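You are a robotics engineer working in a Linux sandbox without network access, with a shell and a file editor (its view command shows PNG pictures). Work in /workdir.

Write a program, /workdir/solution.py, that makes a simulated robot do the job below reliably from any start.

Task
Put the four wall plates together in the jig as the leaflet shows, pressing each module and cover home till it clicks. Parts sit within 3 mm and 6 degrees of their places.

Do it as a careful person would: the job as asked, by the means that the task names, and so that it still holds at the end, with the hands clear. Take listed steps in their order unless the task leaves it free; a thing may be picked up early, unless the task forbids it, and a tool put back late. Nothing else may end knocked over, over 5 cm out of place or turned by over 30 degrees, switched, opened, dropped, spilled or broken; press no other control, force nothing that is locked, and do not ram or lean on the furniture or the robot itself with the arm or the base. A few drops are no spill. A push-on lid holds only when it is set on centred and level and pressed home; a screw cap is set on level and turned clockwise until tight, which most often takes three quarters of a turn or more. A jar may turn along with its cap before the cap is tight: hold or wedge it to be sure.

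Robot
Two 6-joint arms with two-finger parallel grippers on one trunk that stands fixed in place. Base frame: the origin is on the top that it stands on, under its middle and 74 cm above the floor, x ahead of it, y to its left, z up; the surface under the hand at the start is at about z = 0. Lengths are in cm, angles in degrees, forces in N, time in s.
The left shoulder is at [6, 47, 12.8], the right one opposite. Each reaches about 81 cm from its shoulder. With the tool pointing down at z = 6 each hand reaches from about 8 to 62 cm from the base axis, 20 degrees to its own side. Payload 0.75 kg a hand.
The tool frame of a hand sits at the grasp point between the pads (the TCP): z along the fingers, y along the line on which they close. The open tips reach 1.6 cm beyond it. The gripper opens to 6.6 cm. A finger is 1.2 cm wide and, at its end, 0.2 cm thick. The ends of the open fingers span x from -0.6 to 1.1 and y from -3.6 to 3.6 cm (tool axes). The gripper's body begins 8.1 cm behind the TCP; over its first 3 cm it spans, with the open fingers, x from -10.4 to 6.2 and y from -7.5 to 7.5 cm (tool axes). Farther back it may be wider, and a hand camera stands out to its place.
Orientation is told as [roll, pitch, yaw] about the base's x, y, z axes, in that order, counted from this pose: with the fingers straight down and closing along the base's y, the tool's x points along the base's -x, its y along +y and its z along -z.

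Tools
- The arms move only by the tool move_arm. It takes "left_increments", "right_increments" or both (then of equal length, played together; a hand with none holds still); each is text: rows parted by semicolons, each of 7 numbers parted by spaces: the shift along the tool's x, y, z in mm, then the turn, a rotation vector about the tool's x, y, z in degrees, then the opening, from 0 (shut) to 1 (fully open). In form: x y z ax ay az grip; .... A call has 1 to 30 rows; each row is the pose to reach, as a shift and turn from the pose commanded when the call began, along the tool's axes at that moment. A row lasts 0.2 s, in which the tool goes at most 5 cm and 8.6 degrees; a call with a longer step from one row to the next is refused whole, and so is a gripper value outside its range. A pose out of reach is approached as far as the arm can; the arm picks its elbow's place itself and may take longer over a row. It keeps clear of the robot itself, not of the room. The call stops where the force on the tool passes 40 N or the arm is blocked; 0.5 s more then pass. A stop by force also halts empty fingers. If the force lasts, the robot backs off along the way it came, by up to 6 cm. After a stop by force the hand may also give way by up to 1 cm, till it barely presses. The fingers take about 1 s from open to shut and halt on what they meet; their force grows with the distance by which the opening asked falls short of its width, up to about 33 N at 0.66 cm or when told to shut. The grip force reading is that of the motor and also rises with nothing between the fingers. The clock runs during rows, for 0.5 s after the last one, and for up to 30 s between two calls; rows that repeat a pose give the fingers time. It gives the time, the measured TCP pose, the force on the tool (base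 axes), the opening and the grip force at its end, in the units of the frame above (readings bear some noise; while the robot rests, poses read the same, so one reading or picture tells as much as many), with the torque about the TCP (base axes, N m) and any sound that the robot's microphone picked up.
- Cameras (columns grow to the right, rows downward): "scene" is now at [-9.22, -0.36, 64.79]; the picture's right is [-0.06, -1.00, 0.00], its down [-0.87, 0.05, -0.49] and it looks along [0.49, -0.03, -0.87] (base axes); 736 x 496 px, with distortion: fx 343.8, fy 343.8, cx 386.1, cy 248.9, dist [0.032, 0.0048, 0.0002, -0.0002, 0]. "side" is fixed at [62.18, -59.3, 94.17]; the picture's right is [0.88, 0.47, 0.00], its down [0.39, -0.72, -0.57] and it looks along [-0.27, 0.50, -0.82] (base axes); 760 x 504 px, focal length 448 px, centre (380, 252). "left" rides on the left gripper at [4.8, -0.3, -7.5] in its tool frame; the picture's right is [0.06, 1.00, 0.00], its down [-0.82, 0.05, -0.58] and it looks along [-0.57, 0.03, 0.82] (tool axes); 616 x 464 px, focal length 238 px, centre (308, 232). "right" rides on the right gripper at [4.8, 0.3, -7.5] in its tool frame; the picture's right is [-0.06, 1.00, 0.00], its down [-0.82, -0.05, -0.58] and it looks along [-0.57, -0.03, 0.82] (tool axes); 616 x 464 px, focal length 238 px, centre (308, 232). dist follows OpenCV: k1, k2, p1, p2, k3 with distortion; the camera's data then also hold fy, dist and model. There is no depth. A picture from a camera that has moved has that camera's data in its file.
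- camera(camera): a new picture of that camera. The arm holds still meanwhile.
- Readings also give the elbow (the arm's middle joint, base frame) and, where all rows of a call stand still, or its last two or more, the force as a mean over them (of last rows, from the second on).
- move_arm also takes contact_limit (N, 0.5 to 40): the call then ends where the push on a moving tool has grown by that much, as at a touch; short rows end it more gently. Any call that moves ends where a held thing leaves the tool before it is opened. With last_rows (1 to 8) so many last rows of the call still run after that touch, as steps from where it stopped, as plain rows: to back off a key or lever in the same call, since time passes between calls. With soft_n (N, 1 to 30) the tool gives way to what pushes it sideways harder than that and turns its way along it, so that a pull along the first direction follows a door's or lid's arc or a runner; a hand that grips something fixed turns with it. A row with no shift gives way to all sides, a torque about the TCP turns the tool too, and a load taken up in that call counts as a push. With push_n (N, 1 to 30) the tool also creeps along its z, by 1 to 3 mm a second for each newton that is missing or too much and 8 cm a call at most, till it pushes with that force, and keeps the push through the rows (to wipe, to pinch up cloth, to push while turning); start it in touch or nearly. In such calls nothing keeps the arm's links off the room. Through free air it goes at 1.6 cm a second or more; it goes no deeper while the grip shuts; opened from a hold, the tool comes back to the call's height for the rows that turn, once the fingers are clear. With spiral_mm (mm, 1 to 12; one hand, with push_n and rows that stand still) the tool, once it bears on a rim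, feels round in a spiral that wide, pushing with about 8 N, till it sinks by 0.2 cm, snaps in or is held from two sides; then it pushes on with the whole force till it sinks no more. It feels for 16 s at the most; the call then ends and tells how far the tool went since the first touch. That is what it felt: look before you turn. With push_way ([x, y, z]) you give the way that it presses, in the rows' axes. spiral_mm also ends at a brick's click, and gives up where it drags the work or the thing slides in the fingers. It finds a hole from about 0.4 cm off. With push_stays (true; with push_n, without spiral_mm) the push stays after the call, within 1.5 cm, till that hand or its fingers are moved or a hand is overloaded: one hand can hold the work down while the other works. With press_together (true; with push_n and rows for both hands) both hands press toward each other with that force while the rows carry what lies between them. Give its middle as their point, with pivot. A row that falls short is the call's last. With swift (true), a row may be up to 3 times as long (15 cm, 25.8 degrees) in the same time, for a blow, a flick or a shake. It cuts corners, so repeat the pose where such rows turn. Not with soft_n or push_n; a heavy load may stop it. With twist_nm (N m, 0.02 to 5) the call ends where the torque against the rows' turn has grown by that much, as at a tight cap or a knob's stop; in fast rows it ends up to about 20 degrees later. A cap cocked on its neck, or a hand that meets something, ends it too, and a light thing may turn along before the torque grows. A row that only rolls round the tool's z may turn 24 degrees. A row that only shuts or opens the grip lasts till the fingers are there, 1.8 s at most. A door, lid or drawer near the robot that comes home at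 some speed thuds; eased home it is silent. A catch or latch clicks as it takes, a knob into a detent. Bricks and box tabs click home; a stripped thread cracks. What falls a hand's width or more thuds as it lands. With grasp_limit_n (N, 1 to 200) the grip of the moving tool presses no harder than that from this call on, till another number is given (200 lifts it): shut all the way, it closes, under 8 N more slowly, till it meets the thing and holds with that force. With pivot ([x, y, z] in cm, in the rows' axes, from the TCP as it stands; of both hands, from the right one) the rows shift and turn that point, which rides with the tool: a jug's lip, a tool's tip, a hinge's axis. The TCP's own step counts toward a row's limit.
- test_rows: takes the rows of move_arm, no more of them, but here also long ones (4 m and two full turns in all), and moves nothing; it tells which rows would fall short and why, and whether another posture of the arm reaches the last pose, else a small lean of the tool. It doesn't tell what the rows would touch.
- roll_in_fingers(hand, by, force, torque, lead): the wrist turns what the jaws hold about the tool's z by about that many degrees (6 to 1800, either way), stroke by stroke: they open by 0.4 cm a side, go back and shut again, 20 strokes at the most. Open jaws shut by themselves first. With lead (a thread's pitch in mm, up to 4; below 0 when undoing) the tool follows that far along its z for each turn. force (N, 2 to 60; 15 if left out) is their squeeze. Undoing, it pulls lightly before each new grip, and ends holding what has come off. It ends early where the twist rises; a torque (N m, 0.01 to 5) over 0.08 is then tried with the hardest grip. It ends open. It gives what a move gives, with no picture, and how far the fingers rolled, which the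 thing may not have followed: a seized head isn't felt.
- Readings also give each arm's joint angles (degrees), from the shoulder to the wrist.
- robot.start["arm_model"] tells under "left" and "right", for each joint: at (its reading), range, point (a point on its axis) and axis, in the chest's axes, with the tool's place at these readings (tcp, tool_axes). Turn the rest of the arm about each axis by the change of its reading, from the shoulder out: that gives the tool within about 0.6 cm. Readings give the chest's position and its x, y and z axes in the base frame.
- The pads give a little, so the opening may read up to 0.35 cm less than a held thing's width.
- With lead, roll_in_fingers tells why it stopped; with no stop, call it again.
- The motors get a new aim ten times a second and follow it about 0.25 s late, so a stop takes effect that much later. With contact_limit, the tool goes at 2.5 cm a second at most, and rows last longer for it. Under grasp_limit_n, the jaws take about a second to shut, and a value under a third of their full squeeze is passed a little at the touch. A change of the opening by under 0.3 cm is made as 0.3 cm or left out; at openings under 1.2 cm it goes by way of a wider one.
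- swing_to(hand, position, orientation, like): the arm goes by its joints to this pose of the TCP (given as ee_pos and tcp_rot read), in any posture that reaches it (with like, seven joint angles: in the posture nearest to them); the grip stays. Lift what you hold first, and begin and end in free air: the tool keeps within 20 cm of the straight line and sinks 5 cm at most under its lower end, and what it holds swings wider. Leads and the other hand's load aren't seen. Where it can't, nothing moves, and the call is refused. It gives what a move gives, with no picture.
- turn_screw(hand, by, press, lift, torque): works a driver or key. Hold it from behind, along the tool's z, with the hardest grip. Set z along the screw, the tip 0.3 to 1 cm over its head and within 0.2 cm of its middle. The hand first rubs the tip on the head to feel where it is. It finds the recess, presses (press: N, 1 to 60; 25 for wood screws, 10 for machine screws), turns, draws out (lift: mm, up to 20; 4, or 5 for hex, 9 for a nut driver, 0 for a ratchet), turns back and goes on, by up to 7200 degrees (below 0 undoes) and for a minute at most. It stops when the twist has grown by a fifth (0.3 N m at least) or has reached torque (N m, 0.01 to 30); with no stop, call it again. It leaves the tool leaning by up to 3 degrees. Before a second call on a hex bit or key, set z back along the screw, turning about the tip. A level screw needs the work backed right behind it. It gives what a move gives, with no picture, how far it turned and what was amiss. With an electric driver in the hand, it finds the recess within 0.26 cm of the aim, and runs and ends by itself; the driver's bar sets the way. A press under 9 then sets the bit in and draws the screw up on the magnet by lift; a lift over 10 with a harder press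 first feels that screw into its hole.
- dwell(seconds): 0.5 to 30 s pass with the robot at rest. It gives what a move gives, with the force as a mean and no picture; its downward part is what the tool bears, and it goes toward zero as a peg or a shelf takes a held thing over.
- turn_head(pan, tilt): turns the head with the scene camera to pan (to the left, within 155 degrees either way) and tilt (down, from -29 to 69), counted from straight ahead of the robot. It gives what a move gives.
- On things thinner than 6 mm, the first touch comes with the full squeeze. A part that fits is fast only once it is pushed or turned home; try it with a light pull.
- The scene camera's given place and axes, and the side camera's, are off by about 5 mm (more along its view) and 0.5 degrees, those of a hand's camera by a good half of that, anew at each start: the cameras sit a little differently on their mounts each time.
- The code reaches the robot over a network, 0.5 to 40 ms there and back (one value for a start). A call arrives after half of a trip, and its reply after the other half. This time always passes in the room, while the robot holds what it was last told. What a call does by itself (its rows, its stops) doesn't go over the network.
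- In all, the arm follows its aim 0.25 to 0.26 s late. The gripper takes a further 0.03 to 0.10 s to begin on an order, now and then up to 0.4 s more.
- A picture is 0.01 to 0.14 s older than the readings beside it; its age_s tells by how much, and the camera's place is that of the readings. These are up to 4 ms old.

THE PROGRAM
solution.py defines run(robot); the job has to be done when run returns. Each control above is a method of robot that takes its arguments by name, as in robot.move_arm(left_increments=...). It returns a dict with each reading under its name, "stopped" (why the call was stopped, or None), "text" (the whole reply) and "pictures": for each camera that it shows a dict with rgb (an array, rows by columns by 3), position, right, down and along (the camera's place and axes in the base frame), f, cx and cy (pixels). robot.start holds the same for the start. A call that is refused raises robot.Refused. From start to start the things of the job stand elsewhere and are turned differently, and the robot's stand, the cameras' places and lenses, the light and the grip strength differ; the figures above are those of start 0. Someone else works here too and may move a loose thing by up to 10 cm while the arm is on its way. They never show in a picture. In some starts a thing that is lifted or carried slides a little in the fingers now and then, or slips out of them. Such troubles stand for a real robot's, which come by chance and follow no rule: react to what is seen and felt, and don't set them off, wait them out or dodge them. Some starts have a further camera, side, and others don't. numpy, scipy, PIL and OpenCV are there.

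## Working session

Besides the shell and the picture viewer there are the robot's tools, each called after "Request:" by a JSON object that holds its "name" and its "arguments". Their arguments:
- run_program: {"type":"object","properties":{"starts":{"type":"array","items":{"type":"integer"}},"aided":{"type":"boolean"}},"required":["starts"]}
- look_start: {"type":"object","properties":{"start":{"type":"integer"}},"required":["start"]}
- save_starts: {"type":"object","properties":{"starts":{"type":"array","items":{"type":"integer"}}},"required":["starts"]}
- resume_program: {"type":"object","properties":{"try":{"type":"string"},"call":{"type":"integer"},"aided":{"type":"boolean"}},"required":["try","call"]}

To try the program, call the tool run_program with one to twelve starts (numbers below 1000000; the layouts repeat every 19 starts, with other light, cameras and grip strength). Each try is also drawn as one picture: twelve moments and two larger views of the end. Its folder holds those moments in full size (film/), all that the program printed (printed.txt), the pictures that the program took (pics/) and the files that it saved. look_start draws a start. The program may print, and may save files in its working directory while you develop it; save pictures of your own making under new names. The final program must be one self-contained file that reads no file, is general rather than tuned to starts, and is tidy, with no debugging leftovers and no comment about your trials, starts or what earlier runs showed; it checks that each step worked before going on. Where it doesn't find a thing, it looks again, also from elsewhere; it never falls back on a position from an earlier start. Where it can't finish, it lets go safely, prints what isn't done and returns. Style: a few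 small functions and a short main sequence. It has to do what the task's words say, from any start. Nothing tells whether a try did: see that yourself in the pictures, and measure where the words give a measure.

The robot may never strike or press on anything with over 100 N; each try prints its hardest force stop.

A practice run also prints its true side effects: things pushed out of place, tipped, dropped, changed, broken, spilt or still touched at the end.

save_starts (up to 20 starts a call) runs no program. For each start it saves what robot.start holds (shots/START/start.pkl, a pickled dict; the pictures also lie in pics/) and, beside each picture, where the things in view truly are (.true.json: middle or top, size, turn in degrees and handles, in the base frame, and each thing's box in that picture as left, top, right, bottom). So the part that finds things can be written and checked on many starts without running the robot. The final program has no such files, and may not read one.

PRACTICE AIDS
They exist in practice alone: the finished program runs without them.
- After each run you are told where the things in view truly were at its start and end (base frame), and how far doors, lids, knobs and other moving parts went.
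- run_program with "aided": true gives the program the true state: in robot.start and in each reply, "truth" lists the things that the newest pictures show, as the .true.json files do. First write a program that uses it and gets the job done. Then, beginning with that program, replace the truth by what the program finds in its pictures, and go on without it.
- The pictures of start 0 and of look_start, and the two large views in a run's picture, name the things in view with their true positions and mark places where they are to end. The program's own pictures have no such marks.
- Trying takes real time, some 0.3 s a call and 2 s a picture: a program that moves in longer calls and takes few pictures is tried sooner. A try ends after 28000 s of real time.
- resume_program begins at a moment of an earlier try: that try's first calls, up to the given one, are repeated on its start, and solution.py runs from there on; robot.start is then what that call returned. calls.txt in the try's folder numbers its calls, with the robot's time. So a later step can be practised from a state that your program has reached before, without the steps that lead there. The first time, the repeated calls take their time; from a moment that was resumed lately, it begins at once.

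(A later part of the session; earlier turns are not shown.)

```bash
cd /workdir && wc -l src/* && cat src/a_geo.py src/b_shapes.py
```

```text
  153 src/a_geo.py
  134 src/b_shapes.py
  201 src/c_view.py
  173 src/d_hand.py
  149 src/e_find.py
  215 src/f_plan.py
  115 src/g_cell.py
  243 src/h_skills.py
   88 src/z_dev.py
 1471 total
"""Puts four wall plates together in the jig. Lengths are in cm, angles in degrees, poses are 4 x 4 matrices."""
from collections import Counter
from functools import cached_property
from itertools import product

import cv2
import numpy as np
from scipy.optimize import least_squares
from scipy.spatial.transform import Rotation

# What the leaflet shows, from left to right: frame, modules from far to near, cover.
PLATES = [('grey', ('switch', 'bell', 'switch'), 'white'),
          ('orange', ('dimmer', 'socket', 'dimmer'), 'green'),
          ('teal', ('socket', 'switch', 'socket'), 'blue'),
          ('purple', ('switch', 'socket', 'switch'), 'pink')]


# ---------------------------------------------------------------- poses

def pose(x=0., y=0., z=0., rx=0., ry=0., rz=0.):
    """A shift and a rotation vector as a matrix."""
    T = np.eye(4)
    T[:3, :3] = cv2.Rodrigues(np.radians([rx, ry, rz]).astype(float))[0]
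    T[:3, 3] = x, y, z
    return T


def unpose(T):
    return np.r_[T[:3, 3], Rotation.from_matrix(T[:3, :3]).as_rotvec(degrees=True)]


def frame(position, axes):
    T = np.eye(4)
    T[:3, :3], T[:3, 3] = axes, position
    return T


def inv(T):
    return frame(-T[:3, :3].T @ T[:3, 3], T[:3, :3].T)


def apply(T, points):
    return points @ T[:3, :3].T + T[:3, 3]


def norm(v):
    return np.linalg.norm(v, axis=-1)


def gap(A, B):
    """Shift and turn that lead from pose A to pose B, in base axes."""
    return np.r_[B[:3, 3] - A[:3, 3], unpose(B @ inv(A))[3:]]


def heading(v):
    return np.degrees(np.arctan2(v[1], v[0]))


def wrap(angle, period=360):
    return (angle + period / 2) % period - period / 2


def grid(reach, step, axes=((1, 0, 0), (0, 1, 0))):
    """Shifts that fill a disc."""
    ticks = np.arange(-int(reach / step), int(reach / step) + 1) * step
    spots = np.array(list(product(ticks, ticks)))
    return spots[norm(spots) <= reach + 1e-6] @ np.array(axes, float)


def raised(T, height):
    return pose(z=height) @ T


DOWN = pose(ry=180)
HALF_TURN = pose(rz=180)


# ---------------------------------------------------------------- arm geometry

SIDE = {'left': 1, 'right': -1}
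LOW = np.array([-100, -95, 5, -105, 12, -164])
HIGH = np.array([100, 66, 172, 105, 119, 164])
WAIST_LIMIT = 75.5      # toward the trunk
UPPER_ARM, FOREARM, HAND = np.array([5.955, 0, 30]), 30, 19.97


def shoulder(hand):
    return np.array([6, 47 * SIDE[hand], 12.8])


def spin(axis, angle):
    c, s = np.cos(np.radians(angle)), np.sin(np.radians(angle))
    return np.array([[c, 0, s], [0, 1, 0], [-s, 0, c]] if axis == 'y' else [[c, -s, 0], [s, c, 0], [0, 0, 1]])


def chain(hand, q):
    """The tool's pose, and a point and the axis of each joint."""
    waist = spin('z', q[0])
    elbow = shoulder(hand) + waist @ spin('y', q[1]) @ UPPER_ARM
    fore = waist @ spin('y', q[1] + q[2])
    wrist = elbow + FOREARM * fore[:, 2]
    rolled = fore @ spin('z', q[3])
    tool = rolled @ spin('y', q[4]) @ spin('z', q[5])
    return (frame(wrist + HAND * tool[:, 2], tool), np.array([shoulder(hand)] * 2 + [elbow] + [wrist] * 3),
            np.array([waist[:, 2], waist[:, 1], waist[:, 1], fore[:, 2], rolled[:, 1], tool[:, 2]]))


def forward(hand, q):
    return chain(hand, q)[0]


def wrist_of(hand, T):
    """The wrist's place from the shoulder, for one tool pose or many."""
    return T[..., :3, 3] - HAND * T[..., :3, 2] - shoulder(hand)


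def inverse(hand, T):
    """Joint angles for one tool pose or many, with the elbow up; beyond its reach the arm is stretched."""
    wrist = wrist_of(hand, T)
    upper, lean = norm(UPPER_ARM), np.arctan2(UPPER_ARM[0], UPPER_ARM[2])
    cosine = np.clip((norm(wrist) ** 2 - upper ** 2 - FOREARM ** 2) / (2 * upper * FOREARM), -1, 1)
    bend, waist = np.arccos(cosine), np.arctan2(wrist[..., 1], wrist[..., 0])
    rise = np.arctan2(norm(wrist[..., :2]), wrist[..., 2]) - np.arctan2(FOREARM * np.sin(bend), upper + FOREARM * cosine)
    cw, sw, cp, sp = np.cos(waist), np.sin(waist), np.cos(rise + bend), np.sin(rise + bend)
    fore = np.stack([cw * cp, sw * cp, -sp, -sw, cw, 0 * cw, cw * sp, sw * sp, cp], -1).reshape(*cw.shape, 3, 3)
    M = fore @ T[..., :3, :3]
    return np.degrees(np.stack([waist, rise - lean, bend + lean, np.arctan2(M[..., 1, 2], M[..., 0, 2]),
                                np.arccos(np.clip(M[..., 2, 2], -1, 1)), np.arctan2(M[..., 2, 1], -M[..., 2, 0])], -1))


def strain(arm, T, spare=0):
    """How awkward tool poses are for an arm: 0 when easy, infinite when it can't take them or rise from them."""
    q, wrist = inverse(arm.hand, T) - arm.offsets, wrist_of(arm.hand, T)
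    stretch, inward = norm(wrist + [0, 0, 1] * np.maximum(0, 7.5 - T[..., 2:3, 3])), -SIDE[arm.hand] * q[..., 0]
    from_foot = [norm(p[..., :2]) - 5 * spare for p in (wrist, wrist + HAND / 2 * T[..., :3, 2], wrist + HAND * T[..., :3, 2])]
    possible = ((q > LOW + 3 * spare) & (q < HIGH - 3 * spare)).all(-1) & (stretch < 59.9 - .6 * spare) & \
        (inward < WAIST_LIMIT - 1.5 * spare) & (from_foot[0] > 12) & (from_foot[1] > 15) & (from_foot[2] > 12.5)
    cost = .4 * np.maximum(0, stretch - 57) + .5 * np.maximum(0, 20 - np.minimum(from_foot[1], from_foot[0] + 4)) + \
        .3 * np.maximum(0, inward - 73) + .04 * np.maximum(0, 25 - q[..., 4]) + abs(q[..., 3]) / 200
    return np.where(possible, cost, np.inf)


def weight_torques(hand, q, push=0):
    """What the links' weights load each joint with, in N m, while the fingertips push down with so many N."""
    T, points, axes = chain(hand, q)
    links = [(.8, (points[0] + points[2]) / 2, 2), (.75, (points[2] + points[3]) / 2, 3),
             (.15, points[3] + 5 * T[:3, 2], 5), (.6, T[:3, 3] - T[:3, :3] @ [1, 0, 10], 6),
             (-push / 9.81, T[:3, 3] + 1.6 * T[:3, 2], 6)]
    torques = np.zeros(6)
    for mass, middle, joints in links:
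        lever = middle - points[:joints]
        torques[:joints] += .0981 * mass * (axes[:joints, 1] * lever[:, 0] - axes[:joints, 0] * lever[:, 1])
    return torques


# ---------------------------------------------------------------- shapes of the things

JIG_TOP, POCKET_PITCH, SLOT_PITCH = 2.4, 8.6, 2.3
FLANGE = 1.2          # height of a frame's flange above its bottom
MODULE_BODY, MODULE_TOP = 2.1, 3.05


def box(length, width, z0, z1, x=0., y=0.):
    return [[x - length / 2, y - width / 2, z0], [x + length / 2, y + width / 2, z1]]


def ring(length, width, inner_length, inner_width, z0, z1, y=0.):
    return [b for s in (-1, 1) for b in (
        box((length - inner_length) / 2, inner_width, z0, z1, s * (length + inner_length) / 4, y),
        box(length, (width - inner_width) / 2, z0, z1, 0, y + s * (width + inner_width) / 4))]


def outline(length, width, z, x=0., y=0.):
    corners = [[x + a * length / 2, y + b * width / 2, z] for a, b in ((-1, -1), (1, -1), (1, 1), (-1, 1))]
    return [[corners[i - 1], corners[i]] for i in range(4)]


def posts(length, width, z0, z1, y=0.):
    return [[a, b] for (a, _), (b, _) in zip(outline(length, width, z0, 0, y), outline(length, width, z1, 0, y))]


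def circle(radius, count, T):
    corners = [apply(T @ pose(rz=360 * (i + .5) / count), np.array([radius / np.cos(np.pi / count), 0, 0])) for i in range(count)]
    return [[corners[i - 1], corners[i]] for i in range(count)]


def wire(length, width, z0, z1):
    return outline(length, width, z0) + outline(length, width, z1) + posts(length, width, z0, z1)


def crosses(points, eye, boxes):
    """Whether a box lies between each point and the eye."""
    ray = (eye - points)[:, None] + 1e-9
    a, b = (boxes[:, 0] + .02 - points[:, None]) / ray, (boxes[:, 1] - .02 - points[:, None]) / ray
    enter, leave = np.minimum(a, b).max(2), np.maximum(a, b).min(2)
    return ((enter < leave) & (leave > 0) & (enter < 1)).any(1)


def depth_in(points, boxes):
    """How deep each point lies in a set of boxes; below zero, how far outside."""
    beyond = np.maximum(boxes[:, 0] - points[..., None, :], points[..., None, :] - boxes[:, 1])
    return -(norm(np.maximum(beyond, 0)) + np.minimum(beyond.max(-1), 0)).min(-1)


def face_samples(block, spacing):
    """Rows of point, normal and area that cover a box."""
    size, rows = block[1] - block[0], []
    counts = np.maximum(1, np.round(size / spacing)).astype(int)
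    for axis, end in product(range(3), range(2)):
        ticks = [[end] if i == axis else (np.arange(n) + .5) / n for i, n in enumerate(counts)]
        points = block[0] + size * np.stack(np.meshgrid(*ticks), -1).reshape(-1, 3)
        facing = [*np.eye(3)[axis] * (2 * end - 1), np.delete(size / counts, axis).prod()]
        rows.append(np.c_[points, np.tile(facing, (len(points), 1))])
    return np.concatenate(rows)


class Shape:
    """Painted boxes, with points on their edges and faces to look for in pictures."""

    def __init__(self, kind, painted, lines, spacing, marks=()):
        self.kind, self.lines = kind, lines
        self.boxes = np.array([b for _, blocks in painted for b in blocks], float)
        self.bounds = np.array([self.boxes[:, 0].min(0), self.boxes[:, 1].max(0)])
        self.middle = self.bounds.mean(0)
        self.corners = np.array([c for b in self.boxes for c in product(*b.T)])
        runs = [(a, b, max(1, round(norm(b - a) / spacing))) for a, b in np.array([*lines, *marks], float)]
        self.coarse = sum(n for _, _, n in runs[:len(lines)])
        self.edge = np.array([a + (b - a) * (i + .5) / n for a, b, n in runs for i in range(n)])
        self.along = np.array([(b - a) / norm(b - a) for a, b, n in runs for _ in range(n)])
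        rows = np.array([[*row, PAINTS.index(paint)] for paint, blocks in painted if paint
                         for b in np.array(blocks, float) for row in face_samples(b, 2 * spacing)]).reshape(-1, 8)
        rows = rows[depth_in(rows[:, :3] + .01 * rows[:, 3:6], self.boxes) < 0]
        self.skin, self.normal, self.area, self.paint = rows[:, :3], rows[:, 3:6], rows[:, 6], rows[:, 7].astype(int)
        self.cloud = np.concatenate([face_samples(b, .13)[:, :3] for b in self.boxes])


def frame_shape(paint):
    bars = [s * SLOT_PITCH / 2 for s in (-1, 1)]
    blocks = ring(9.8, 5.2, 6.62, 3.9, FLANGE, 2) + ring(7.2, 4.5, 6.62, 3.9, 0, FLANGE)
    lines = wire(9.8, 5.2, FLANGE, 2) + outline(6.62, 3.9, 2) + outline(6.62, 3.9, 0) + outline(7.2, 4.5, 0)
    lines += [line for x in bars for line in outline(.28, 3.9, 1.9, x)[::2]]
    return Shape('frame', [(paint, blocks + [box(.28, 3.9, 0, 1.9, x) for x in bars])], lines, .4)


def module_shape(paint, marks, control=None, size=(.1, .1, .01)):
    painted = [('body', [box(1.82, 3.73, 0, MODULE_BODY)]), (paint, [box(2.18, 4.18, MODULE_BODY, MODULE_TOP)]),
               (control, [box(*size[:2], MODULE_TOP, MODULE_TOP + size[2])])]
    lines = wire(2.18, 4.18, MODULE_BODY, MODULE_TOP) + outline(1.82, 3.73, 0) + posts(1.82, 3.73, 0, MODULE_BODY)
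    contacts = [line for x, y in product((-.92, .92), repeat=2) for line in circle(.18, 4, pose(x, y, .9, ry=90))]
    return Shape('module', painted, lines, .25, contacts + marks)


def cover_shape(paint):
    blocks = ring(11, 6, 7.1, 4.4, .75, 1.2) + ring(11, 6, 10.1, 5.45, 0, .75)
    return Shape('cover', [(paint, blocks)], wire(11, 6, 0, 1.2) + outline(7.1, 4.4, 1.2), .4)


def jig_shape():
    pockets = [(1.5 - i) * POCKET_PITCH for i in range(4)]
    blocks = [b for y in pockets for b in ring(14.15, POCKET_PITCH, 7.42, 4.7, 0, JIG_TOP, y)]
    lines = outline(14.15, 4 * POCKET_PITCH, JIG_TOP) + posts(14.15, 4 * POCKET_PITCH, 0, JIG_TOP)
    return Shape('jig', [(None, blocks)], lines + [e for y in pockets for e in outline(7.42, 4.7, JIG_TOP, 0, y)], .5)


def bench_shape():
    """The jig with its two tabs and the four rails beside it."""
    jig, rails = jig_shape(), [box(1.1, 20.7, 0, 1.2, x, -34.1) for x in (-2.7, 5.7, 12.3, 20.7)]
    tabs = [box(2.4, 2, 0, .6, 0, s * 18.2) for s in (-1, 1)]
    lines = [np.array(e) + [x, -34.1, 0] for x in (-2.7, 5.7, 12.3, 20.7) for e in wire(1.1, 20.7, 0, 1.2)]
    return Shape('bench', [(None, [*jig.boxes, *rails, *tabs])], jig.lines + lines, .5)


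# Brightness and two hue measures of each paint against the table's wood: on a lit top, and on a side.
COLOURS = {'grey': ((-.1, -.085, -.155), (-.7, -.06, -.12)), 'orange': ((-.23, .33, .29), (-.75, .34, .15)),
           'teal': ((-.3, -.54, -.135), (-.85, -.33, -.1)), 'purple': ((-.24, .09, -.49), (-.75, .05, -.37)),
           'white': ((.25, -.07, -.125), (-.07, -.03, -.07)), 'green': ((-.14, -.29, .135), (-.5, -.2, .12)),
           'blue': ((-.11, -.355, -.38), (-.4, -.25, -.32)), 'pink': ((-.08, .2, -.12), (-.4, .2, -.07)),
           'red': ((-.38, .59, -.065), (-.6, .42, -.03)), 'yellow': ((-.08, .055, .48), (-.48, .11, .39)),
           'black': ((-.68, -.055, -.145), (-.75, -.01, -.06)), 'body': ((-.34, -.07, -.155), (-.7, -.015, -.06))}
WOODS = [((0, .005, .01), (.15, .025, .04)), ((-.05, .045, .14), (.15, .03, .05)), ((-.55, .04, .07), (.3, .045, .09))]
PAINTS = list(COLOURS)
SHAPES = {'switch': module_shape('white', outline(1.64, 3.34, 3.38), 'white', (1.6, 3.3, .33)),
          'socket': module_shape('black', [line for y in (-1.07, 0, 1.07) for line in circle(.37, 8, pose(0, y, MODULE_TOP))]),
          'bell': module_shape('red', circle(.65, 14, pose(z=3.38)), 'white', (1.2, 1.2, .33)),
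          'dimmer': module_shape('yellow', circle(.74, 16, pose(z=4)), 'yellow', (1.3, 1.3, .95)),
          **{plate[0]: frame_shape(plate[0]) for plate in PLATES}, **{plate[2]: cover_shape(plate[2]) for plate in PLATES},
          'jig': jig_shape(), 'bench': bench_shape()}
```

```bash
cd /workdir && cat src/c_view.py src/d_hand.py
```

```text
# ---------------------------------------------------------------- pictures

def sample(image, pixels):
    found = cv2.remap(image, pixels.astype(np.float32), None, cv2.INTER_LINEAR, borderMode=cv2.BORDER_REPLICATE)
    return found.reshape(*pixels.shape[:2], -1)


class View:
    """A picture without distortion, the camera's pose, and which pixels are free of the robot."""

    def __init__(self, picture, T, near=False):
        self.picture, self.T, self.near, self.f = picture, T, near, picture['f']
        self.centre = np.array([picture['cx'], picture['cy']]) - .5
        rgb = np.asarray(picture['rgb'])
        if 'dist' in picture:
            lens = lambda fy: np.array([[self.f, 0, self.centre[0]], [0, fy, self.centre[1]], [0, 0, 1]])
            rgb = cv2.undistort(rgb, lens(picture.get('fy', self.f)), np.array(picture['dist'], float), None, lens(self.f))
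        self.rgb = rgb
        self.image = cv2.GaussianBlur(rgb.astype(np.float32), (0, 0), .7)
        self.free = np.pad(np.ones(np.array(rgb.shape[:2]) - 8, np.uint8), 4)
        self.ridges = {}

    def pixels(self, points):
        seen = apply(inv(self.T), points)
        return self.f * seen[..., :2] / np.maximum(seen[..., 2:], .5) + self.centre

    def ground(self, pixels, z):
        """Where the rays through these pixels meet a level plane."""
        rays = np.concatenate([pixels - self.centre, np.full(pixels.shape[:-1] + (1,), self.f)], -1) @ self.T[:3, :3].T
        return self.T[:3, 3] + rays * (z - self.T[2, 3]) / np.minimum(rays[..., 2:], -1e-3)

    def index(self, pixels):
        rows, columns = self.free.shape
        return np.clip(pixels[..., 1] + .5, 0, rows - 1).astype(np.int32) * columns + \
            np.clip(pixels[..., 0] + .5, 0, columns - 1).astype(np.int32)

    def shows(self, points):
        return self.free.ravel()[self.index(self.pixels(points))] > 0

    def silhouette(self, bodies, grow=0):
        """The pixels that convex bodies, given by their corners, cover."""
        mask = np.zeros_like(self.free)
        for corners in bodies:
            cv2.fillConvexPoly(mask, cv2.convexHull(np.round(self.pixels(corners)).astype(np.int32)), 1)
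        return cv2.dilate(mask, np.ones((2 * grow + 1,) * 2, np.uint8)) > 0

    @cached_property
    def colours(self):
        """Each pixel's brightness and two hue measures, as logarithms relative to the table's wood."""
        logs = np.log(self.image + 8)
        colours = logs @ np.array([[1 / 3, 1, 0], [1 / 3, -1, 1], [1 / 3, 0, -1]], np.float32)
        rows, columns = self.free.shape
        spots = self.ground(np.stack(np.meshgrid(np.arange(4, columns, 8), np.arange(4, rows, 8)), -1), 0)
        coarse, free = colours[4::8, 4::8], self.free[4::8, 4::8] > 0
        table = free & (abs(spots[..., 0] - 28) < 24) & (abs(spots[..., 1]) < 60)
        beside_jig = table & ((abs(spots[..., 0] - 29) > 11) | (abs(spots[..., 1]) > 24))
        wood = np.median(coarse[next((m for m in (beside_jig, table) if m.sum() > 150), free)], 0)
        weight = ((norm((coarse - wood)[..., 1:]) < .06) & table & (coarse[..., 0] > wood[0] - .45)).astype(np.float32)
        blur = lambda a: cv2.GaussianBlur(a, (0, 0), 5)
        local = wood + blur((coarse - wood) * weight[..., None]) / (blur(weight)[..., None] + .01)
        return colours - cv2.resize(local, (columns, rows))

    @cached_property
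    def paint_maps(self):
        """For each paint, lit and on a side, from 1 where a pixel has that paint to -1 where it has not."""
        colours = self.colours.reshape(-1, 3)

        def density(mean, spread):
            distance = np.square(colours - np.float32(mean)) @ np.float32(1 / np.square(spread))
            return np.float32(1 / np.prod(spread)) / np.square(np.square(1 + distance / 6))

        other, maps = sum(density(*wood) for wood in WOODS) / 2 + 12, []
        for top, side in COLOURS.values():
            spread = .025 + .15 * abs(np.array(top[1:]) - [-.07, -.14])
            glare = density(.6 * np.array(top) + .4 * np.array(COLOURS['white'][0]), [.13, *.7 * spread])
            lit, dim = density(top, [.13, *spread]) + .25 * glare, density(side, [.25, *1.6 * spread])
            if self.near:       # the hand throws its shadow
                maps += [lit + dim + density(np.add(top, (-.35, 0, 0)), [.22, *1.3 * spread])] * 2
            else:
                maps += [lit, dim + .15 * lit]
        return np.array([(m - other) / (m + other) * self.free.ravel() for m in maps])

    def explain(self, shape, T):
        """Takes the pixels that this thing accounts for out of the search for others."""
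        covered = self.silhouette(apply(T, shape.corners).reshape(-1, 8, 3), 1).ravel()
        own = self.paint_maps[[2 * p + k for p in set(shape.paint) for k in (0, 1)]][:, covered].max(0) > -.5
        at = np.flatnonzero(covered)[own]
        self.paint_maps[:, at] = np.minimum(self.paint_maps[:, at], -.3)

    def ridge_maps(self, width):
        """For eight directions, how near each pixel is to an edge that faces that way."""
        if width not in self.ridges:
            light = self.image.mean(2, keepdims=True) + 40
            gx, gy = (cv2.Sobel(self.image, -1, *order) / 8 / light for order in ((1, 0), (0, 1)))
            xx, xy, yy = (gx * gx).sum(2), (gx * gy).sum(2), (gy * gy).sum(2)
            maps = [np.maximum((xx - yy) * np.cos(t) + 2 * xy * np.sin(t), 0) / (xx + yy + .025 ** 2)
                    for t in np.arange(8, dtype=np.float32) * np.float32(np.pi / 4)]
            kernel = np.ones((width, width), np.uint8)
            self.ridges[width] = np.array([cv2.GaussianBlur(cv2.dilate(m * m * self.free, kernel), (0, 0), width / 2.5)
                                           for m in maps]).reshape(8, -1)
        return self.ridges[width]

    def edges_of(self, shape, T, cover=()):
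        """The shape's edge points that face the camera, with their pixels and normals in the picture."""
        count = None if self.near else shape.coarse
        points, along = apply(T, shape.edge[:count]), shape.along[:count] @ T[:3, :3].T
        keep = self.unhidden(points, [(shape, T), *cover])
        points, pixels = points[keep], self.pixels(points[keep])
        run = self.pixels(points + .05 * along[keep]) - pixels
        return points, pixels, run[:, ::-1] * [1, -1] / (norm(run)[:, None] + 1e-9)

    def unhidden(self, points, things):
        keep = apply(inv(self.T), points)[:, 2] > 1
        for shape, T in things:
            keep &= ~crosses(apply(inv(T), points), (inv(T) @ self.T)[:3, 3], shape.boxes)
        return keep

    def skin_of(self, shape, T, cover=()):
        """The shape's face points in sight, with their paints and the solid angles that they fill."""
        points = apply(T, shape.skin)
        to_eye = self.T[:3, 3] - points
        normals = shape.normal @ T[:3, :3].T
        area = shape.area * (normals * to_eye).sum(1) / norm(to_eye) ** 3
        keep = area > 0
        keep[keep] = self.unhidden(points[keep], [(shape, T), *cover])
        return points[keep], (2 * shape.paint + (normals[:, 2] < .85))[keep], area[keep]

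    def nearest_edges(self, pixels, normals, reach):
        """Distance along each normal to the likeliest edge, and how far that edge can be trusted."""
        steps = np.arange(-reach - 1, reach + 1.01, .5)
        line = pixels[:, None] + steps[:, None] * normals[:, None]
        profile = sum(sample(self.image, line + k * normals[:, None, ::-1] * [1, -1]) for k in (-1.5, 0, 1.5)) / 3
        slope = norm(profile[:, 2:] - profile[:, :-2]) / (profile.mean((1, 2))[:, None] + 40)
        before, at, after, steps = slope[:, :-2], slope[:, 1:-1], slope[:, 2:], steps[2:-2]
        merit = (at >= before) * (at > after) * np.minimum(at, .15) * np.exp(-(steps / reach) ** 2)
        best = np.arange(len(pixels)), merit.argmax(1)
        a, b, c = before[best], at[best], after[best]
        offset = steps[best[1]] + np.clip(.25 * (a - c) / np.minimum(a - 2 * b + c, -1e-9), -.5, .5)
        return offset, np.clip((b - .015) / .04, 0, 1) * (merit[best] > 0)


def refine(view, shape, T, slack, reaches=(4, 3, 2, 2), cover=(), axes=np.eye(3), pivot=None):
    """Fits the shape's edges to the picture, within the slack (three shifts, three turns) along the axes.
    Returns the pose and the share of the edges in sight that were met."""
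    middle = shape.middle if pivot is None else apply(inv(T), pivot)
    start, pivot, x, met = T, frame(apply(T, middle), axes), np.zeros(6), 0.
    prior = np.diag(1 / np.square(slack))
    for reach in reaches:
        points, pixels, normals = view.edges_of(shape, T, cover)
        keep = view.shows(points)
        if keep.sum() < 12:
            return T, 0.
        points, pixels, normals = points[keep], pixels[keep], normals[keep]
        offset, trust = view.nearest_edges(pixels, normals, reach)
        pull = np.c_[normals * view.f, -(normals * (pixels - view.centre)).sum(1)] / apply(inv(view.T), points)[:, 2:]
        pull = pull @ view.T[:3, :3].T
        J = np.c_[pull @ axes, np.radians(np.cross(points - apply(T, middle), pull)) @ axes]
        step = np.zeros(6)
        for _ in range(5):
            weight = trust / (1 + (4 * (offset - J @ step) / reach) ** 2) * min(1, 60 / len(points)) * (2 / reach) ** 2
            step = np.linalg.solve(J.T @ (J * weight[:, None]) + prior, J.T @ (weight * offset) - prior @ x)
        x += step
        T = pivot @ pose(*x) @ inv(pivot) @ start
        met = np.mean(trust / (1 + (offset - J @ step) ** 4))
    return T, met


def search(view, shape, poses, shifts, count, width=3, cover=()):
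    """Tries each pose with each shift against the picture's edges and colours. Returns the best few."""
    ridges, to_camera, found = view.ridge_maps(width), inv(view.T), []
    moves = (shifts @ view.T[:3, :3]).astype(np.float32)[:, None]

    def look_up(points):
        seen = apply(to_camera, points).astype(np.float32) + moves
        return view.index(seen[..., :2] * (np.float32(view.f) / np.maximum(seen[..., 2:], .5)) + view.centre.astype(np.float32))

    for T in poses:
        points, _, normals = (a[::2] for a in view.edges_of(shape, T, cover))
        at = look_up(points)
        facing = np.round(heading(normals.T) / 22.5).astype(int) % 8
        score = ridges[facing, at].sum(1) / (view.free.ravel()[at].sum(1) + .15 * len(points) + 1)
        if len(shape.skin):
            points, paint, area = view.skin_of(shape, T, cover)
            score = score + view.paint_maps[paint, look_up(points)] @ area / (area.sum() + 1e-9)
        found.append((score.max(), pose(*shifts[score.argmax()]) @ T))
    return [T for _, T in sorted(found, key=lambda f: -f[0])[:count]]


def best_fit(view, shape, guesses, slack, reaches=(4, 3, 2, 2), cover=(), axes=np.eye(3), favour=0.):
    """Refines each guess, favouring the first by so much. Returns the best pose and its grade:
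    up to 1 for the edges that it meets, and up to 1 for the colours that it accounts for."""
    poses, grades = zip(*(refine(view, shape, T, slack, reaches, cover, axes) for T in guesses))
    if len(shape.skin):
        skins = [view.skin_of(shape, T, cover) for T in poses]
        matches = [view.paint_maps[paint, view.index(view.pixels(points))] @ area for points, paint, area in skins]
        areas = np.array([area.sum() for _, _, area in skins]) + 1e-9
        best = np.argmax(grades + matches / areas.max() + favour * np.eye(len(poses))[0])
        return poses[best], grades[best] + matches[best] / areas[best]
    return poses[np.argmax(grades)], max(grades)


# ---------------------------------------------------------------- the hands

FINGER = np.array([[.81, 0, 1.6], [-.12, 0, 1.6], [.81, .14, 1.6], [-2.26, .62, -4], [1.52, 1.83, -2],
                   [-2.9, .8, -5.7], [2.3, 1.2, -5.2], [2.3, 2.9, -5.2], [-2.9, 2.9, -5.7]])
TIP = np.array([.35, 0, 1.6])


def fingers(width):
    return [(FINGER + [0, width / 2 + .065, 0]) * [1, side, 1] for side in (1, -1)]


def nominal_mount(hand):
    along = np.array([-.574, .0347 * SIDE[hand], .8181])
    down = np.cross(along, [.0605 * SIDE[hand], .9982, 0])
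    along, down = along / norm(along), down / norm(down)
    return frame([4.8, -.3 * SIDE[hand], -7.55], np.array([np.cross(down, along), down, along]).T)


def find_mount(picture, hand, width):
    """The camera's true place on the hand, from where it sees the fingers."""
    view = View(picture, nominal_mount(hand))
    view.image = np.minimum(view.image, .6 * np.median(view.image))
    lines = [[f[a], f[b]] for f in fingers(width) for a, b in ((0, 1), (1, 3), (2, 4))]
    shape = Shape('fingers', [(None, [box(.01, .01, -.01, .01)])], lines, .12)
    tries = [pose(*view.T[:3, 2] * d) for d in np.arange(-1.05, 1.1, .15)]
    guesses = search(view, shape, tries, grid(.8, .04, view.T[:3, :2].T), 3)
    T, met = max((refine(view, shape, T, [.2] * 6, pivot=view.T[:3, 3]) for T in guesses), key=lambda f: f[1])
    return inv(T) @ view.T, met


class Setback(Exception):
    """A step did not go as it should."""


class Arm:
    """One arm: knows how its readings err, and moves so as to make up for the joints' sag and friction."""
    USUAL_OFFSETS, OFFSET_SPREAD = np.array([0, -.9, 1.1, 0, 0, 0]), np.array([1.3, .6, .5, 3.2, 1.4, 2.4])
    FLEX = np.array([0, .06, -.15, 0, 0, 0])

    def __init__(self, cell, hand):
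        self.cell, self.hand = cell, hand
        self.offsets, self.mount = self.USUAL_OFFSETS, nominal_mount(hand)
        self.command, self.adrift, self.grip = self.read, False, 1.
        self.held, self.grasp = None, None
        self.home = pose(26, 48 * SIDE[hand], 32) @ DOWN

    @property
    def read(self):
        turn = Rotation.from_euler('xyz', self.cell.reading[self.hand + '_tcp_rot'], degrees=True).as_matrix()
        return frame(self.cell.reading[self.hand + '_ee_pos'], turn) @ DOWN

    @property
    def width(self):
        return self.cell.reading[self.hand + '_width']

    @property
    def joints(self):
        return inverse(self.hand, self.read)

    @property
    def tool(self):
        """Where the tool truly is."""
        return forward(self.hand, self.joints + self.bias(self.joints))

    def miss(self, T):
        """The way from the fingertips to where they would be at this pose."""
        return apply(T, TIP) - apply(self.tool, TIP)

    def bias(self, q):
        return self.offsets + self.FLEX * weight_torques(self.hand, q)

    def joints_for(self, T):
        q = inverse(self.hand, T)
        return q - self.bias(q)

    def aim(self, q, way, push=0):
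        """The command that brings the joints to rest at these readings, moving this way (-1 to 1) and pushing so."""
        load = weight_torques(self.hand, q, push)
        sag = np.array([0, .12, -.16, 0, 0, 0]) + np.array([0, .152, .217, .8, 1, 0]) * load
        return forward(self.hand, q - sag + way * np.array([.23, .2 + .08 * abs(load[1]), .51, .18, .14, .38]))

    def rows(self, poses):
        steps = [unpose(inv(self.command) @ T) * [10, 10, 10, 1, 1, 1] for T in poses]
        return {self.hand + '_increments': ';'.join(' '.join(f'{v:.3f}' for v in [*s, self.grip]) for s in steps)}

    def send(self, poses, **options):
        """Plays commanded poses, putting in more where a step would be too long. Returns why it stopped, if it did."""
        fine, last = [], self.command
        for T in poses:
            step = unpose(inv(last) @ T)
            count = int(max(norm(step[:3]) / 4.7, norm(step[3:]) / 8.2)) + 1
            fine += [last @ pose(*step * (i + 1) / count) for i in range(count)]
            last = T
        for chunk in np.array_split(fine, (len(fine) + 19) // 20):
            reply = self.cell.call('move_arm', **self.rows(chunk), **options)
            self.command = self.read if reply['stopped'] else chunk[-1]
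            self.adrift |= bool(reply['stopped']) or 'out of reach' in reply['text']
            if reply['stopped']:
                return reply['stopped']

    def follow(self, poses, push=0):
        """Goes through true poses, first taking up the joints' slack."""
        path = [self.joints] + [self.joints_for(T) for T in poses]
        way = np.clip((path[:4][-1] - path[0]) / .1, -1, 1)
        aims = [self.aim(path[0], way)] * (push == 0)
        for before, q in zip(path, path[1:]):
            way = np.clip(way + (q - before) / .1, -1, 1)
            aims.append(self.aim(q, way, push))
        return self.send(aims + aims[-1:])

    def slide(self, T, step=1.5):
        """Goes straight to a true pose, by so many cm a row."""
        start = self.tool
        way = unpose(inv(start) @ T)
        count = int(max(norm(way[:3]) / step, norm(way[3:]) / (4 * step))) + 1
        return self.follow([start @ pose(*way * (i + 1) / count) for i in range(count)])

    def servo(self, T, within, tries=4):
        """Goes to a true pose and corrects until the fingertips are this near to their place."""
        for _ in range(tries):
            if norm(self.miss(T) * [1, 1, .5]) < within and norm(gap(self.tool, T)[3:]) < 1.2:
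                return
            if self.slide(T):
                raise Setback('the hand was stopped')

    def swing(self, T):
        """Goes to a true pose by an absolute order, which also makes the commanded pose known again."""
        q = self.joints_for(T)
        T = self.aim(q, np.clip((q - self.joints) / .1, -1, 1))
        like = np.insert(q * ([-1, 1, 1, -1, 1, -1] if self.hand == 'left' else 1), 2, 0)
        turn = Rotation.from_matrix((T @ DOWN)[:3, :3]).as_euler('xyz', degrees=True)
        reply = self.cell.call('swing_to', hand=self.hand, position=T[:3, 3].tolist(), orientation=turn.tolist(), like=like.tolist())
        self.command, self.adrift = (self.read, True) if reply['stopped'] else (T, False)

    def route(self, T, terrain):
        """Poses on a straight way to a true pose that keep off the robot itself and rise over all that lies between."""
        start, ends = self.tool, inverse(self.hand, np.array([self.tool, T]))
        count = int(max(norm(T[:3, 3] - start[:3, 3]) / 4, norm((ends[1] - ends[0]) * [0, 1, 1, 1, 1, 1]) / 7,
                        norm(gap(start, T)[3:]) / 7)) + 2
        poses = np.array([forward(self.hand, q) for q in np.linspace(*ends, count)])
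        poses[:, :3, 3] = np.linspace(start[:3, 3], T[:3, 3], count)
        leeway = 2 * np.minimum(np.arange(count), np.arange(count)[::-1])
        middles = (wrist_of(self.hand, poses) + HAND / 2 * poses[:, :3, 2])[:, :2]
        poses[:, :2, 3] += (np.clip(22 - norm(middles), 0, leeway) / norm(middles))[:, None] * middles
        x, y, _ = wrist_of(self.hand, poses).T
        poses[:, 0, 3] += np.clip(-SIDE[self.hand] * y / np.tan(np.radians(WAIST_LIMIT - 4)) - x, 0, leeway)
        points = [finger_points(self.width), HAND_POINTS] + ([apply(inv(self.grasp), self.held.shape.skin)] if self.held else [])
        lack = np.maximum(0, 1.8 - terrain.above(spread(poses, np.concatenate(points)), 1.6))
        poses[:, 2, 3] += [max(lack[k] - 1.5 * max(0, abs(k - i) - 1) for k in range(count)) for i in range(count)]
        return [*poses, T]

    def travel(self, T):
        if self.follow(self.route(T, self.cell.terrain())):
            raise Setback('the arm was stopped on its way')
        if self.adrift or norm(self.miss(T)) > .45:
            self.swing(T)

    def meets_itself(self, poses):
        """Asks the robot whether its own body is in the way of these true poses."""
        poses = [forward(self.hand, self.joints_for(T)) for T in poses[::-1 - len(poses) // 30][::-1]]
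        return 'body' in self.cell.call('test_rows', **self.rows(poses))['text']

    def set_width(self, width, **options):
        self.grip = float(np.clip(width / 6.6, 0, 1))
        return self.send([self.command] * 2, **options)

    def look(self):
        picture, tool = self.cell.picture(self.hand), self.tool
        view = View(picture, tool @ self.mount, near=True)
        view.free[view.silhouette([apply(tool, f) for f in fingers(self.width)], 3)] = 0
        return view
```

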